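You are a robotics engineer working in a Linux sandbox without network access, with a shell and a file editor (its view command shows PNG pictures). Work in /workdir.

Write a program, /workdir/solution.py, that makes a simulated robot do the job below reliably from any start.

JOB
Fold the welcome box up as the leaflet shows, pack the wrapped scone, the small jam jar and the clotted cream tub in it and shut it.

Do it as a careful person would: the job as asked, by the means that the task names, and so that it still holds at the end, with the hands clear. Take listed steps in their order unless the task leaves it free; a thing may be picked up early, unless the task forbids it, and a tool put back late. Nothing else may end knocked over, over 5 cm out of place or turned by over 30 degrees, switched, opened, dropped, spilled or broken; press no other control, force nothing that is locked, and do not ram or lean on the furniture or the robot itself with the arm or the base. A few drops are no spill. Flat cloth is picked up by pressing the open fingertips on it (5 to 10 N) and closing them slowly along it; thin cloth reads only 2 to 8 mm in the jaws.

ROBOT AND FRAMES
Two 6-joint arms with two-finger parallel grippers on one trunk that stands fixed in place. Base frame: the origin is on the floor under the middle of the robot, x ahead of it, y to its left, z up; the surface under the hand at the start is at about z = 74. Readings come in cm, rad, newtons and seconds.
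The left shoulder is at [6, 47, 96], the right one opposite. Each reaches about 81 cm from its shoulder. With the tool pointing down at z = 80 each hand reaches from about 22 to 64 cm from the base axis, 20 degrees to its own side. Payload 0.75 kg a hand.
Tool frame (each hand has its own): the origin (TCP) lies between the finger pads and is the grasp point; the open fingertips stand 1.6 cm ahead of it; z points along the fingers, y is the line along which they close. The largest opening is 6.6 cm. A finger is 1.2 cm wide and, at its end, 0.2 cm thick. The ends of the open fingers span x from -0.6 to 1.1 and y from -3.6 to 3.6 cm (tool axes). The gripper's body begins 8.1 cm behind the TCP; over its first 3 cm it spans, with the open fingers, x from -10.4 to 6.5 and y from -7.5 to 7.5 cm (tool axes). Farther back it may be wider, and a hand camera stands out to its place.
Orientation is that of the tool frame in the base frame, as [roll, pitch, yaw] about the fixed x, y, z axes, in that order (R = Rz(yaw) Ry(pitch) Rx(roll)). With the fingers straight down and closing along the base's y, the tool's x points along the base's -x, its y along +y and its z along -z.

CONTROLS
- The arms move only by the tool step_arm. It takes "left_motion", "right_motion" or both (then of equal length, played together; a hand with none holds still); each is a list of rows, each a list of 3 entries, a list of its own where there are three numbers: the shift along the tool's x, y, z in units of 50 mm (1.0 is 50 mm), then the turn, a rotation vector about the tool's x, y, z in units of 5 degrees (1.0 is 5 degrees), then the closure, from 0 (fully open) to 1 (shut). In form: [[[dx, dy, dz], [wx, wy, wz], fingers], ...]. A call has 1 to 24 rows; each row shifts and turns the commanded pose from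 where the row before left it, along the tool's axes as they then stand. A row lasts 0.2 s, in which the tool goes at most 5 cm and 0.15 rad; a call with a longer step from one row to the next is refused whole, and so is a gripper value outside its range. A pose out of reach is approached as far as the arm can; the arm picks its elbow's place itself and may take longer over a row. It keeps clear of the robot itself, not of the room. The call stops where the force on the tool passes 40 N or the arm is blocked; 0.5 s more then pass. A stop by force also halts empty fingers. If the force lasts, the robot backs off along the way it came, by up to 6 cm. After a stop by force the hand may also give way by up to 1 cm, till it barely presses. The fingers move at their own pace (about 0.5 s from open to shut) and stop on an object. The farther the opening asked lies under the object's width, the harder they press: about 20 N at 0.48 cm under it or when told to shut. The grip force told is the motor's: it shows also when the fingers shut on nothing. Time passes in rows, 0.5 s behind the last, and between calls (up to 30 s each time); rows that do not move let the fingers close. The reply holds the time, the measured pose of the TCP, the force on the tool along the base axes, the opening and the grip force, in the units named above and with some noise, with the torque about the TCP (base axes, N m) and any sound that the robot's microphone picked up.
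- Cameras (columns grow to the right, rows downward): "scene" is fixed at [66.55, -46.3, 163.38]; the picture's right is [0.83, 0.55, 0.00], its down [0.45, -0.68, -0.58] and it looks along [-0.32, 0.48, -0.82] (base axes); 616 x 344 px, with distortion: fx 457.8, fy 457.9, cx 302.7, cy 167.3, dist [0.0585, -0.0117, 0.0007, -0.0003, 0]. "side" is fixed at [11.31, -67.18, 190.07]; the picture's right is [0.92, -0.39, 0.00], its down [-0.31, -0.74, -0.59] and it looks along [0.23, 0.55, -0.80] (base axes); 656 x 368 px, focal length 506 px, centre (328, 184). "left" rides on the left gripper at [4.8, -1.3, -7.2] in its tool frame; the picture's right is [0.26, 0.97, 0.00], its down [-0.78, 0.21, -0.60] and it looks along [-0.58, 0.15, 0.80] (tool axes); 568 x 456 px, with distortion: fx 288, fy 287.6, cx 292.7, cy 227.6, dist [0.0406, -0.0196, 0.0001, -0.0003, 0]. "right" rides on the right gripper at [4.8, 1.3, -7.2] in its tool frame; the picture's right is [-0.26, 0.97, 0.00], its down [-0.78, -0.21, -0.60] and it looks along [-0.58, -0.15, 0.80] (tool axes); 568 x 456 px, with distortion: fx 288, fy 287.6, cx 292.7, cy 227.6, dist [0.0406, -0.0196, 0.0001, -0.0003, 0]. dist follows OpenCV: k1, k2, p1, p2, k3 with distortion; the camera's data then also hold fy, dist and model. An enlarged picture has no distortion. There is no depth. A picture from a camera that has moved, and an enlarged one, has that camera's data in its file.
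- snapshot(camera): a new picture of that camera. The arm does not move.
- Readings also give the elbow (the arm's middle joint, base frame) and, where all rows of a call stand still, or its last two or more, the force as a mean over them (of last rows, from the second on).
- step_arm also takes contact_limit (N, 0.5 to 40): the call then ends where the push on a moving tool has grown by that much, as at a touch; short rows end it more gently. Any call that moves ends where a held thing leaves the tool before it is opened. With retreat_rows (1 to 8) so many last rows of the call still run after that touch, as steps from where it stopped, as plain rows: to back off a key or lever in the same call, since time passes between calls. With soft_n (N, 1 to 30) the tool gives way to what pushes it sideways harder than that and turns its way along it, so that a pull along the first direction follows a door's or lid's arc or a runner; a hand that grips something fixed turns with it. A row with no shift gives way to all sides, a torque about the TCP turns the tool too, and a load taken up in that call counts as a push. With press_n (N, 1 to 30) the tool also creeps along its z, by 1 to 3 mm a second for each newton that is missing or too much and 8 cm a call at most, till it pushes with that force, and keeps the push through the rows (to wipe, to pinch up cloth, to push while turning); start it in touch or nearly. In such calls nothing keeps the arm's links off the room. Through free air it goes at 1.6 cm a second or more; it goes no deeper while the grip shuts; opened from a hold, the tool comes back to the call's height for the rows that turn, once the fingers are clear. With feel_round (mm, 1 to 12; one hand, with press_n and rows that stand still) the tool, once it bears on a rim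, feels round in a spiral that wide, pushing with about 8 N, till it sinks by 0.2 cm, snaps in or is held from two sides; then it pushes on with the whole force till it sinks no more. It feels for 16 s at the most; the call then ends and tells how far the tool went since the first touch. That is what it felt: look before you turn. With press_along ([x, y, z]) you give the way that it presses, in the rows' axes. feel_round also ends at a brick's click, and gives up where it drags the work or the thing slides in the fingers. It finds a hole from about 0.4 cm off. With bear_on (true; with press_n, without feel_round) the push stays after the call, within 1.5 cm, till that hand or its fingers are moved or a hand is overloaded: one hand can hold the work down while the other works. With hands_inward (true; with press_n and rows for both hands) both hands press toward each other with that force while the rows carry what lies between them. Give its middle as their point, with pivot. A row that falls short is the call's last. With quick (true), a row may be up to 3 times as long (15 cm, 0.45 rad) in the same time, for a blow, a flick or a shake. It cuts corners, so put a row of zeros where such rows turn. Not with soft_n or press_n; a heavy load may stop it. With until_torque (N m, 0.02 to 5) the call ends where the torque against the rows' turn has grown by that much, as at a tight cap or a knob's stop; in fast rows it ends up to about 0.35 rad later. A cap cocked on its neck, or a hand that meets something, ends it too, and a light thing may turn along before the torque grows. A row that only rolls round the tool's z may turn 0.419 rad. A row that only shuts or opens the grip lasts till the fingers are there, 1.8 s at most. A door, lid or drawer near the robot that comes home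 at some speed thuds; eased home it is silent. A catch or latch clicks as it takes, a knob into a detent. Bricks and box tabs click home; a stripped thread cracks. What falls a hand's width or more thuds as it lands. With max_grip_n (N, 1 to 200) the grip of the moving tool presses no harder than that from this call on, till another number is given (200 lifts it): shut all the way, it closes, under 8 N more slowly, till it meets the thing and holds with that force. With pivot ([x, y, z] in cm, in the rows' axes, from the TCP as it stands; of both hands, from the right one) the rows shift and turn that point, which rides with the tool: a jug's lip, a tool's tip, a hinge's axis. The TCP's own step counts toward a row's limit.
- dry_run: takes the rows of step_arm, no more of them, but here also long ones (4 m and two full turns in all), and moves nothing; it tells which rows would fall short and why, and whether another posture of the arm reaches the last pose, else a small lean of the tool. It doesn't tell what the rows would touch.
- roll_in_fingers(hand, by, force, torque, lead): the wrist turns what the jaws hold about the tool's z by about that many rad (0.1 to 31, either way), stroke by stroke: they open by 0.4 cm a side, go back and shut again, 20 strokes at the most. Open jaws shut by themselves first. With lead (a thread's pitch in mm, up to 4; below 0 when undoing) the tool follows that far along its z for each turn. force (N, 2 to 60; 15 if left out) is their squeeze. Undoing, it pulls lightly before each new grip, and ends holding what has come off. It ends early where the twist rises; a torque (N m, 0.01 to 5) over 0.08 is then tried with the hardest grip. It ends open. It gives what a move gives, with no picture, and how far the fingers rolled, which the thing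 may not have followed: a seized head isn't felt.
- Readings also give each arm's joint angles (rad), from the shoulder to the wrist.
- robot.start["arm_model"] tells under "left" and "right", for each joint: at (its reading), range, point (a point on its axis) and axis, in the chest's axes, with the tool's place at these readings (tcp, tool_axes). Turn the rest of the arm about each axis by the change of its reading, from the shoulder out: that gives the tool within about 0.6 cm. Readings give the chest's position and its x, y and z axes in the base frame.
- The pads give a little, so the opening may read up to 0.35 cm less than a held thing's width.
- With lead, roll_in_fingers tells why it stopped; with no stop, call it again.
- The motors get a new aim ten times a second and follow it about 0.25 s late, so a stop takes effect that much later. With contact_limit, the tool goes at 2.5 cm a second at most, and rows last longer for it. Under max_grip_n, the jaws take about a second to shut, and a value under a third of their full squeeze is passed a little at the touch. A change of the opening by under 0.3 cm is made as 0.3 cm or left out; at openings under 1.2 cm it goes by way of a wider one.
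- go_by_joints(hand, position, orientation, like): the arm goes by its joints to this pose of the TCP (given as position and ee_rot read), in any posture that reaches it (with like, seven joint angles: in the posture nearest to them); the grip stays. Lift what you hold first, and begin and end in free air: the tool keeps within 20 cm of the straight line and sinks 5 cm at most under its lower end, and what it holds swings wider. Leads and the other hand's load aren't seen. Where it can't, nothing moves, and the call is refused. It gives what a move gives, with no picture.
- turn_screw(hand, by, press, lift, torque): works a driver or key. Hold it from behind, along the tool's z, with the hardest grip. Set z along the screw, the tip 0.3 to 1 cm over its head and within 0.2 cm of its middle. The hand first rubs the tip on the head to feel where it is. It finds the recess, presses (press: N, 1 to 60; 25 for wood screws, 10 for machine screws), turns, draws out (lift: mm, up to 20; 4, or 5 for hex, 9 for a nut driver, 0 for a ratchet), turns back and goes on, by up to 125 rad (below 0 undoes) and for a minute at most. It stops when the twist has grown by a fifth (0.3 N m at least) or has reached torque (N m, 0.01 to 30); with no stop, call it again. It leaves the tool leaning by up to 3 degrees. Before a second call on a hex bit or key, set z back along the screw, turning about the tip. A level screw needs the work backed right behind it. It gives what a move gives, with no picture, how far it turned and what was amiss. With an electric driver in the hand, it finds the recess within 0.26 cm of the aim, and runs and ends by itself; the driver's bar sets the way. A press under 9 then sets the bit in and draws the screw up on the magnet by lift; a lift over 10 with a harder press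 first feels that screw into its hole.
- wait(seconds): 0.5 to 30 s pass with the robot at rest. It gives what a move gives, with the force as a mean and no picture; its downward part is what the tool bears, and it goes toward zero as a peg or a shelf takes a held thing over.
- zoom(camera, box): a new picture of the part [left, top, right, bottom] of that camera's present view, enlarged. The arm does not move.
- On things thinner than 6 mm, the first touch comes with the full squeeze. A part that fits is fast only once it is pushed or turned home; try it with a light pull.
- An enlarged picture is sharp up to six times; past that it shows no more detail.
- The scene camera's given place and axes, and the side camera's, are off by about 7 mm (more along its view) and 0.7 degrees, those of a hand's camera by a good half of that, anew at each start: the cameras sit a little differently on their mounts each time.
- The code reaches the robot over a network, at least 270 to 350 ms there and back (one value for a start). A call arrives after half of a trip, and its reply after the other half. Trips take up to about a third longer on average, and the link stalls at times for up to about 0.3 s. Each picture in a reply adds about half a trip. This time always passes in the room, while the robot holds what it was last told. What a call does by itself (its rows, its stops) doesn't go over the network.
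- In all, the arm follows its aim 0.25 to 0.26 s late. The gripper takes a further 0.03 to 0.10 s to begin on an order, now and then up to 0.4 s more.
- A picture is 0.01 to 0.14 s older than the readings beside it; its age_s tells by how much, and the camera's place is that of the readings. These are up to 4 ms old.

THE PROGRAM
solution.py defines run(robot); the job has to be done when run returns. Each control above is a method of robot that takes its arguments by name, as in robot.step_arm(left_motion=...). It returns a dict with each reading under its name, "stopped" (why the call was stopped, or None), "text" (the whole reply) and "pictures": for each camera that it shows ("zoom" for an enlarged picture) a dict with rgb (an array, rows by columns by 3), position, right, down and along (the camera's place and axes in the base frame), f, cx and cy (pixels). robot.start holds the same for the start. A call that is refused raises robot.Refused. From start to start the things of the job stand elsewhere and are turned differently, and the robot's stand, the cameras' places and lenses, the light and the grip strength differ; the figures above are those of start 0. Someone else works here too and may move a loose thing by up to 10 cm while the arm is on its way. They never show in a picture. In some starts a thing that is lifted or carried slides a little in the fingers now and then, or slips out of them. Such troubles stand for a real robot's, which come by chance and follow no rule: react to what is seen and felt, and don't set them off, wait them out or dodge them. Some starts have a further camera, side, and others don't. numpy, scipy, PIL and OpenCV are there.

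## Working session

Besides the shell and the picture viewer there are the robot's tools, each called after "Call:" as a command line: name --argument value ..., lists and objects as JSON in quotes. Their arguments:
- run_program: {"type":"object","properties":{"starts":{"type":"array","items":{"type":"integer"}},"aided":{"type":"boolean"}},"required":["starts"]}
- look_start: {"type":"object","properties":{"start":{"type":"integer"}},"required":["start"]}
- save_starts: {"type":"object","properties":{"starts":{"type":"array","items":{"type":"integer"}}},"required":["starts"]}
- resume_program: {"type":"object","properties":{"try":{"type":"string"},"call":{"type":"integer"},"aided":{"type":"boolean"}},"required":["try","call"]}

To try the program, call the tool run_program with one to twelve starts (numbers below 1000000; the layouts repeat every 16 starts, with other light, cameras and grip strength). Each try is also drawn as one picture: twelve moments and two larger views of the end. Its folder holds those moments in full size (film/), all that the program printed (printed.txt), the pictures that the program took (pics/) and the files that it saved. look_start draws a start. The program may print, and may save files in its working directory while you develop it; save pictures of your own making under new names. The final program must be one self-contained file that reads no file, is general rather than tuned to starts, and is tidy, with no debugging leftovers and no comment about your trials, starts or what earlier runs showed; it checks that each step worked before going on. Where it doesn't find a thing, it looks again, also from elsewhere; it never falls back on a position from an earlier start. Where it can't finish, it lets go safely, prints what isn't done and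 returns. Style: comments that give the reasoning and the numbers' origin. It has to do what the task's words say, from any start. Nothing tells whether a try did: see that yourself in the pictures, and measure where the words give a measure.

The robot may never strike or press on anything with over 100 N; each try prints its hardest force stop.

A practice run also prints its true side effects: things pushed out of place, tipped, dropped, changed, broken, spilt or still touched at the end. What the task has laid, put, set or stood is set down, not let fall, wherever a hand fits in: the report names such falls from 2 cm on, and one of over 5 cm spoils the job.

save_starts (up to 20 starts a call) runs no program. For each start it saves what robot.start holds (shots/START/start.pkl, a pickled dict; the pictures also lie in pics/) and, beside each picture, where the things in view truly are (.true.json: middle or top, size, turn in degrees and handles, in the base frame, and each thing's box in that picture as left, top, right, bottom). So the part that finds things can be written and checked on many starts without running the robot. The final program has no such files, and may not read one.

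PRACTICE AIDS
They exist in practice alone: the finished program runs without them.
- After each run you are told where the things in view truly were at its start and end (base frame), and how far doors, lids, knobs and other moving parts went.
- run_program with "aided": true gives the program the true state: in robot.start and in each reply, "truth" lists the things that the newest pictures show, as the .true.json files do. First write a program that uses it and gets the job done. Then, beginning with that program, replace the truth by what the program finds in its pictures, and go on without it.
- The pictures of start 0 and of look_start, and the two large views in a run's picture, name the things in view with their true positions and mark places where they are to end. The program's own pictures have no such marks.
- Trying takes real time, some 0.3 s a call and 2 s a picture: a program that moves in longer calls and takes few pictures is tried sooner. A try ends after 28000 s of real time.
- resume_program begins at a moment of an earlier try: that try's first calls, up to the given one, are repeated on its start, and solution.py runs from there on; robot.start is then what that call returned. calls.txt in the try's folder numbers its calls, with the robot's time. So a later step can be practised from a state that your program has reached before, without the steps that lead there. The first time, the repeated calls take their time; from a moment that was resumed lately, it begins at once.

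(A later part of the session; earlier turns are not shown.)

```bash
cd /workdir; ls; wc -l src/*.py dev/*.py
```

```text
__pycache__
dev
pics
runs
shots
solution.py
src
start0
  103 src/p1_geom.py
  212 src/p2_arm.py
   91 src/p3_box.py
  418 src/p5_job.py
   52 dev/an_calib.py
   33 dev/an_calib2.py
   34 dev/an_fric.py
   15 dev/an_joint.py
   27 dev/an_lay.py
   24 dev/an_margin.py
   30 dev/an_out.py
   14 dev/an_outline.py
   35 dev/an_tips.py
   24 dev/an_tips2.py
   16 dev/an_top.py
   52 dev/arm0.py
   94 dev/arm1.py
   67 dev/body.py
   12 dev/build.py
   24 dev/cam.py
    5 dev/env.py
    8 dev/go.py
   44 dev/kin.py
  161 dev/lsim.py
   14 dev/mont.py
  113 dev/real.py
 1722 total
```

View /tmp/b.png

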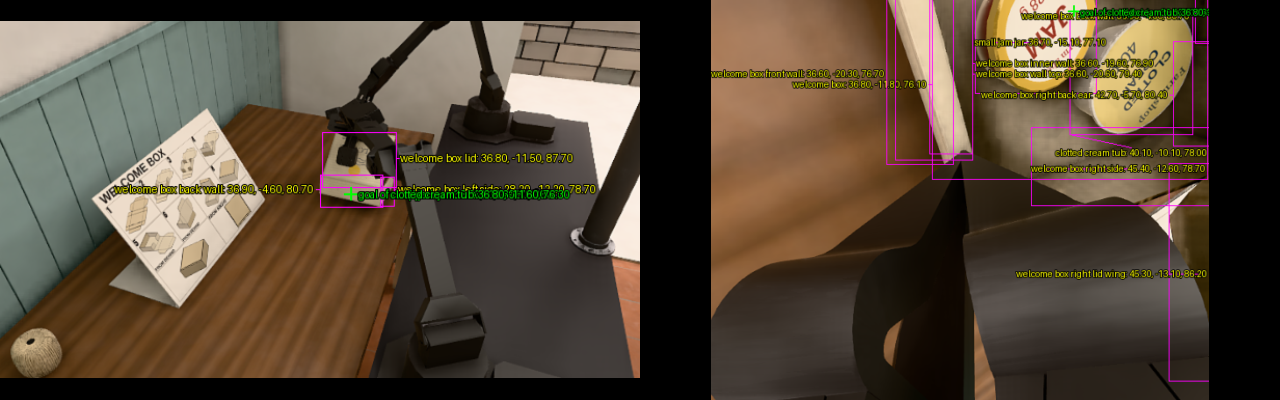

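```bash
cd /workdir; cat src/p1_geom.py src/p2_arm.py src/p3_box.py
```

```text
import cv2
import numpy as np
from scipy import ndimage
from scipy.optimize import least_squares
from scipy.spatial.transform import Rotation

TABLE = 74.0
UP = np.array([0.0, 0.0, 1.0])


class Trouble(Exception):
    """A step did not work, and trying it again did not help."""


# ---------------------------------------------------------------- geometry

def unit(v):
    v = np.asarray(v, float)
    return v / np.linalg.norm(v)


def cross(a, b):
    return np.array([a[1] * b[2] - a[2] * b[1], a[2] * b[0] - a[0] * b[2], a[0] * b[1] - a[1] * b[0]])


def about(axis, angle):
    """The rotation by angle (rad) about a unit axis."""
    x, y, z = axis
    c, s = np.cos(angle), np.sin(angle)
    k = 1 - c
    return np.array([[c + k * x * x, k * x * y - s * z, k * x * z + s * y],
                     [k * x * y + s * z, c + k * y * y, k * y * z - s * x],
                     [k * x * z - s * y, k * y * z + s * x, c + k * z * z]])


def from_vector(w):
    angle = np.linalg.norm(w)
    return about(np.asarray(w) / angle, angle) if angle > 1e-12 else np.eye(3)


def to_vector(R):
    return Rotation.from_matrix(R).as_rotvec()


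def nearest_rotation(M):
    u, _, vt = np.linalg.svd(np.asarray(M, float))
    return u @ vt


def sind(a):
    return np.sin(np.radians(a))


def cosd(a):
    return np.cos(np.radians(a))


def tool_axes(heading, lean_x=0.0, lean_y=0.0):
    """Tool axes for fingers pointing down, with the big camera sticking out toward heading and
    the gripper's body leant toward +x and +y (all in degrees)."""
    return (about((0, 1, 0), np.radians(lean_x)) @ about((1, 0, 0), -np.radians(lean_y))
            @ about(UP, np.radians(heading)) @ np.diag([-1.0, 1.0, -1.0]))


class Chain:
    """One arm's kinematics. The third of the seven joints told is a dummy that never turns."""

    USED = [0, 1, 3, 4, 5, 6]

    def __init__(self, model, chest):
        self.q0 = np.array(model["at"])[self.USED]
        self.limits = np.array(model["range"])[self.USED]
        self.points = np.array(model["point"])[self.USED] + chest
        self.axes = np.array([unit(model["axis"][j]) for j in self.USED])
        self.p0 = np.array(model["tcp"]) + chest
        self.R0 = nearest_rotation(np.array(model["tool_axes"]).T)

    def links(self, q):
        """The tool's place and axes, and each joint's point and axis."""
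        R, t = np.eye(3), np.zeros(3)
        points, axes = np.empty((6, 3)), np.empty((6, 3))
        for j in range(6):
            points[j], axes[j] = R @ self.points[j] + t, R @ self.axes[j]
            R = R @ about(self.axes[j], q[j] - self.q0[j])
            t = points[j] - R @ self.points[j]
        return R @ self.p0 + t, R @ self.R0, points, axes

    def pose(self, q):
        return self.links(q)[:2]

    def solve(self, p, R, q):
        """Damped Newton steps from q; gives the joint angles and what is left of the error (cm)."""
        q = np.array(q, float)
        for _ in range(60):
            at, axes_at, points, axes = self.links(q)
            # A radian counts as 20 cm, the length of the hand.
            error = np.r_[p - at, 20 * to_vector(R @ axes_at.T)]
            if np.linalg.norm(error) < 2e-3:
                break
            J = np.vstack([np.cross(axes, at - points).T, 20 * axes.T])
            step = np.linalg.solve(J.T @ J + 0.2 * np.eye(6), J.T @ error)
            q = np.clip(q + step * min(1, 0.4 / (np.abs(step).max() + 1e-9)), *self.limits.T)
        return q, np.linalg.norm(error)


# ---------------------------------------------------------------- arms

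OPEN = 6.6
# The middle of the fingers' ends in the tool frame, and a fingertip's thickness.
TIP = np.array([0.3, 0.0, 1.65])
TIP_THICK = 0.18
# The joints' stiffness (N cm / rad), and the lag (rad) by which they trail their aim against friction.
STIFFNESS = np.array([15000.0, 20000.0, 35000.0, 4500.0, 12000.0, 1500.0])
FRICTION = np.array([0.0025, 0.017, 0.0077, 0.0025, 0.0033, 0.0025])


class Way:
    """A waypoint: the tool's pose, the opening (cm) and the force (N) to push with."""

    def __init__(self, p, R, width, push=(0, 0, 0), shut=False):
        self.p, self.R, self.width, self.shut = np.array(p, float), R, width, shut
        self.push = np.array(push, float)

    def moved(self, by):
        return Way(self.p + by, self.R, self.width, shut=self.shut)

    def back(self, by):
        return self.moved(-by * self.R[:, 2])


class Arm:
    """One arm: where it is wanted, and the aim that its soft joints need to get there."""

    def __init__(self, name, start):
        self.name = name
        self.side = 1 if name == "left" else -1
        self.chain = Chain(start["arm_model"][name], np.round(start["chest position"]))
        self.zero = np.zeros(6)           # true joint angles less their readings
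        self.q = self.chain.q0.copy()     # the readings wanted
        self.read = self.q.copy()
        self.width, self.closure, self.push = OPEN, 0.0, np.zeros(3)
        # At the start the robot aims straight down, and the hand hangs about 0.5 cm under that aim.
        self.aim = (self.chain.p0 + 0.5 * UP, tool_axes(0))
        self.loaded = self.q.copy()
        self.sense = np.zeros(6)          # the way each joint last went, -1 to 1
        self.trim = np.zeros(6)           # a measured correction of the aim
        self.command = self.q.copy()      # the joint angles aimed at
        self.checks = 1                   # how often the robot's own aim was checked against the readings

    def pose(self, q=None):
        return self.chain.pose((self.read if q is None else q) + self.zero)

    def tip(self):
        p, R = self.pose()
        return p + R @ TIP

    def way(self):
        return Way(*self.pose(self.q), self.width, self.push, self.closure == 1 and self.width > 0)

    def solve(self, way, q):
        q, error = self.chain.solve(way.p, way.R, q + self.zero)
        return q - self.zero, error

    def posture(self, way):
        """Joint angles for a pose with the wrist bent the usual way, or None if out of reach."""
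        to = way.p - 20 * way.R[:, 2] - self.chain.points[1]
        waist = np.arctan2(-self.side * to[1], to[0])
        for roll in (0.0, 2.0, -2.0):
            seed = np.array([waist * np.sign(self.chain.q0[0]), 0.5, 1.2, 0.0, 1.3, roll])
            q, error = self.solve(way, seed)
            if error < 0.05 and q[4] > 0:
                return q
        return None

    def row(self, q, closure, push):
        """The step_arm row that brings the joints to q while the fingertips push with that force."""
        p, R, points, axes = self.chain.links(q)
        loaded = q + np.cross(axes, p + R @ TIP - points) @ push / STIFFNESS
        self.sense = np.clip(self.sense + (loaded - self.loaded) / 0.0005, -1, 1)
        # The motors make up for most of the arm's weight. What is left bends each joint in
        # proportion to the weight's lever (cm), which also adds to the shoulder's friction.
        hand = p - 14 * R[:, 2]
        lever = [cross(at - points[j], UP) @ axes[j]
                 for j, at in ((1, hand), (1, points[2]), (2, hand), (5, hand - 9 * R[:, 0]))]
        sag = 1e-3 * np.array([0, 0.24 * lever[0] + 0.2 * lever[1], 0.12 * lever[2], 0, 0, 0.4 * lever[3]])
        friction = FRICTION + np.array([0, 3e-4 * (abs(lever[0]) - 40), 0, 0, 0, 0])
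        self.command = loaded + sag + self.sense * friction + self.trim
        p, R = self.chain.pose(self.command)
        p0, R0 = self.aim
        shift, turn = R0.T @ (p - p0), to_vector(R0.T @ R)
        shift *= min(1, 4.95 / (np.linalg.norm(shift) + 1e-9))
        turn *= min(1, 0.148 / (np.linalg.norm(turn) + 1e-9))
        self.aim = (p0 + R0 @ shift, R0 @ from_vector(turn))
        self.q, self.loaded, self.closure, self.push = q, loaded, closure, push
        return [(shift / 5).tolist(), np.degrees(turn / 5).tolist(), float(np.clip(closure, 0, 1))]

    def line(self, ways, speed=3.5):
        """Steps (q, closure, push) along straight lines through the waypoints; speed in cm a row."""
        steps, q, last, closure = [], self.q, self.way(), self.closure
        for way in ways:
            turn = to_vector(last.R.T @ way.R)
            goal = 1.0 if way.shut else 1 - way.width / OPEN
            count = int(np.ceil(max(np.linalg.norm(way.p - last.p) / speed,
                                    np.linalg.norm(turn) / min(0.12, 0.04 + 0.05 * speed),
                                    np.linalg.norm(way.push - last.push) / 4, abs(goal - closure) / 0.35, 1e-3)))
            for f in np.arange(1, count + 1) / count:
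                q, error = self.solve(Way(last.p + f * (way.p - last.p), last.R @ from_vector(f * turn), 0), q)
                if error > 0.15:
                    raise Trouble(f"the {self.name} hand cannot reach {np.round(way.p).tolist()}")
                steps.append((q, closure + f * (goal - closure), last.push + f * (way.push - last.push)))
            last, closure = way, goal
        self.width = last.width
        return steps

    def swing(self, way):
        """Steps to a waypoint with all joints turning evenly, for long moves through free air."""
        q = self.posture(way)
        if q is None:
            raise Trouble(f"the {self.name} hand cannot reach {np.round(way.p).tolist()}")
        poses = [self.chain.pose(self.q + f * (q - self.q)) for f in np.linspace(0, 1, 9)]
        count = int(np.ceil(8 * max(max(np.linalg.norm(b[0] - a[0]) / 4.0,
                                        np.linalg.norm(to_vector(a[1].T @ b[1])) / 0.135)
                                    for a, b in zip(poses, poses[1:])) + 1e-3))
        goal = 1.0 if way.shut else 1 - way.width / OPEN
        self.width = way.width
        return [(self.q + f * (q - self.q), self.closure + f * (goal - self.closure), np.zeros(3))
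                for f in np.arange(1, count + 1) / count]


class Stopped(Exception):
    """The robot ended a move early."""


class Rig:
    """Both arms."""

    heard = ""

    def __init__(self, robot):
        self.robot, self.reply = robot, robot.start
        self.left, self.right = Arm("left", robot.start), Arm("right", robot.start)
        self.arms = (self.left, self.right)

    def took(self, reply):
        self.reply = reply
        self.heard += str(reply.get("heard", ""))
        for arm in self.arms:
            # The angles are told to 0.001 rad, 0.05 cm at the hand; the hand's place is told more finely.
            q = np.array(reply[arm.name + "_joint angles"])[Chain.USED]
            p, _, points, axes = arm.chain.links(q)
            J = np.cross(axes, p - points).T
            arm.read = q + J.T @ np.linalg.solve(J @ J.T + 400 * np.eye(3), self.measured(arm)[0] - p)
        return reply

    def opening(self, arm):
        return self.reply[arm.name + "_width"]

    def force(self, arm):
        return np.array(self.reply[arm.name + "_wrist_force"])

    def measured(self, arm):
        """The tool's pose as the robot reads it."""
        return (np.array(self.reply[arm.name + "_position"]),
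                Rotation.from_euler("xyz", self.reply[arm.name + "_ee_rot"]).as_matrix())

    def restart(self, arm):
        """After a move that ended early, the robot aims at about where the hand is."""
        arm.aim, arm.q, arm.loaded = self.measured(arm), arm.read.copy(), arm.read.copy()
        arm.push, arm.sense, arm.checks = np.zeros(3), np.zeros(6), 0

    def play(self, paths, **options):
        """Plays {arm: steps} together; the shorter path waits at its end."""
        count = max(map(len, paths.values()))
        for first in range(0, count, 24):
            rows = {arm.name + "_motion": [arm.row(*steps[min(k, len(steps) - 1)])
                                           for k in range(first, min(count, first + 24))]
                    for arm, steps in paths.items()}
            reply = self.took(self.robot.step_arm(**rows, **options))
            short = [key for key in reply if "out of reach" in key]
            if reply["stopped"]:
                for arm in self.arms:
                    self.restart(arm)
                raise Stopped(reply["stopped"])
            if short:
                for arm in paths:
                    self.restart(arm)
                raise Stopped(f"{short[0]}: {reply[short[0]]}")

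    def move(self, arm, *ways, speed=3.5, **options):
        self.play({arm: arm.line(ways, speed)}, **options)

    def swing(self, goals):
        for arm in goals:
            arm.trim[:] = 0
        self.play({arm: arm.swing(way) for arm, way in goals.items()})
        for arm in goals:
            # Rows only tell changes. In free air, the readings show what the robot aims at.
            arm.checks = min(arm.checks + 1, 4)
            (p0, R0), (p, R) = arm.aim, arm.chain.pose(arm.command + arm.read - arm.q)
            arm.aim = (p0 + (p - p0) / arm.checks, R0 @ from_vector(to_vector(R0.T @ R) / arm.checks))

    def rest(self, seconds):
        self.took(self.robot.wait(seconds=seconds))

    def settle(self, arm, tolerance=0.15):
        """In free air: corrects the aim by what the readings show."""
        if np.linalg.norm(arm.pose(arm.q)[0] - arm.pose()[0]) > tolerance:
            arm.trim += np.clip(arm.q - arm.read, -0.02, 0.02)
            self.play({arm: [(arm.q, arm.closure, arm.push)]})

    def squeeze(self, arm, newtons):
        """Shuts the fingers on something with this force and gives their opening."""
        self.play({arm: [(arm.q, 1.0, arm.push)] * 6}, max_grip_n=newtons)
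        arm.width = self.opening(arm)
        return arm.width


# ---------------------------------------------------------------- the box

# The box's frame stands on the table under the middle of its base: x across the box, away from
# the robot, y toward the lid. Outlines are those of the flat blank, in cm.
BOARD = 0.3
AXIS_Z = 0.14
SIDE_X, WALL_Y, EAR_Y, WING_X = 8.65, 8.17, 7.82, 8.19
TOP_Y, INNER_Y, END_Y, LID_Y, FLAP_Y = 13.47, 14.14, 19.12, 13.47, 28.8
SIDE_HEIGHT, WALL_HEIGHT, WING_WIDTH, FLAP_WIDTH = 5.13, 5.3, 4.38, 4.3


def mirrored(half):
    return half + [(-x, y) for x, y in half[::-1]]


def make_panels():
    """name: (parent, outline, a point of the crease, the direction from the crease into the panel)"""
    panels = {
        "base": (None, mirrored([(SIDE_X, -WALL_Y), (SIDE_X, WALL_Y)]), None, None),
        "front": ("base", mirrored([(8.66, -TOP_Y), (8.66, -WALL_Y)]), (0, -WALL_Y), (0, -1)),
        "top": ("front", mirrored([(8.28, -INNER_Y), (8.28, -TOP_Y)]), (0, -TOP_Y), (0, -1)),
        "inner": ("top", mirrored([(7.95, -END_Y), (8.25, -INNER_Y)]), (0, -INNER_Y), (0, -1)),
        "back": ("base", mirrored([(8.55, WALL_Y), (8.55, LID_Y)]), (0, WALL_Y), (0, 1)),
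        "lid": ("back", mirrored([(WING_X, LID_Y), (WING_X, FLAP_Y)]), (0, LID_Y), (0, 1)),
        "flap": ("lid", mirrored([(7.68, FLAP_Y), (6.5, 33.1)]), (0, FLAP_Y), (0, 1)),
    }
    wing = [(WING_X, 14.0), (8.95, 14.2), (9.86, 14.77), (10.79, 15.78), (11.69, 17.17), (12.56, 18.9),
            (12.56, 26.25), (WING_X, 27.95)]
    side = [(SIDE_X, -EAR_Y), (13.78, -EAR_Y), (13.78, EAR_Y), (SIDE_X, EAR_Y)]
    ear = [(8.9, EAR_Y), (13.59, EAR_Y), (13.59, 11.71), (12.56, 13.73), (8.9, 13.73)]
    for s, name in ((-1, "near"), (1, "far")):
        panels[name + " side"] = ("base", [(s * x, y) for x, y in side[::s]], (s * SIDE_X, 0), (s, 0))
        panels[name + " wing"] = ("lid", [(s * x, y) for x, y in wing[::s]], (s * WING_X, 0), (s, 0))
        for e, end in ((-1, "front"), (1, "back")):
            panels[f"{name} {end} ear"] = (name + " side", [(s * x, e * y) for x, y in ear[::s * e]],
                                           (0, e * EAR_Y), (0, e))
    return panels


PANELS = make_panels()
NEAR_FAR = {-1: "near", 1: "far"}
FRONT_BACK = {-1: "front", 1: "back"}


class Box:
    """Where the box stands and how far each crease is folded (degrees)."""

    def __init__(self, x, y, yaw, folds=None):
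        self.origin, self.yaw = np.array([x, y, TABLE]), yaw
        self.axes = about(UP, np.radians(yaw))
        self.folds = dict.fromkeys(PANELS, 0.0) | (folds or {})

    def but(self, **folds):
        return Box(*self.origin[:2], self.yaw, self.folds | folds)

    def point(self, at):
        return self.origin + np.asarray(at, float) @ self.axes.T

    def local(self, p):
        return (np.asarray(p, float) - self.origin) @ self.axes

    def placing(self, name):
        """(R, t) that carry the panel from the flat blank to its place in the box's frame."""
        parent, _, crease, out = PANELS[name]
        if parent is None:
            return np.eye(3), np.zeros(3)
        R, t = self.placing(parent)
        turn, pivot = about((out[1], -out[0], 0), np.radians(self.folds[name])), np.array([*crease, AXIS_Z])
        return R @ turn, t + R @ (pivot - turn @ pivot)

    def on(self, name, flat):
        """Points given on the flat blank, in the box's frame."""
        R, t = self.placing(name)
        return np.asarray(flat, float) @ R.T + t

    def way(self, at, axes, width, finger=0, push=(0, 0, 0), shut=False):
        """A waypoint in the box's frame. At `at` is the middle of the fingertips or, with finger
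        +1 or -1, the inner edge of the fingertip on that side of the tool's y."""
        R = self.axes @ axes
        p = self.point(at) - R @ (TIP + (0, finger * width / 2, 0))
        return Way(p, R, width, self.axes @ np.array(push, float), shut)

    def touch(self, at, normal, axes, width, finger=0, newtons=0.0):
        """A waypoint at which a corner of the fingertip, 1 cm wide, bears on a face."""
        return self.way(at + normal * 0.5 * abs(normal @ axes[:, 0]), axes, width, finger, -normal * newtons)

    def outside(self, name, flat):
        """A point of the face that lay on the table, and that face's normal."""
        return self.on(name, (*flat, 0)), -self.placing(name)[0] @ UP
```

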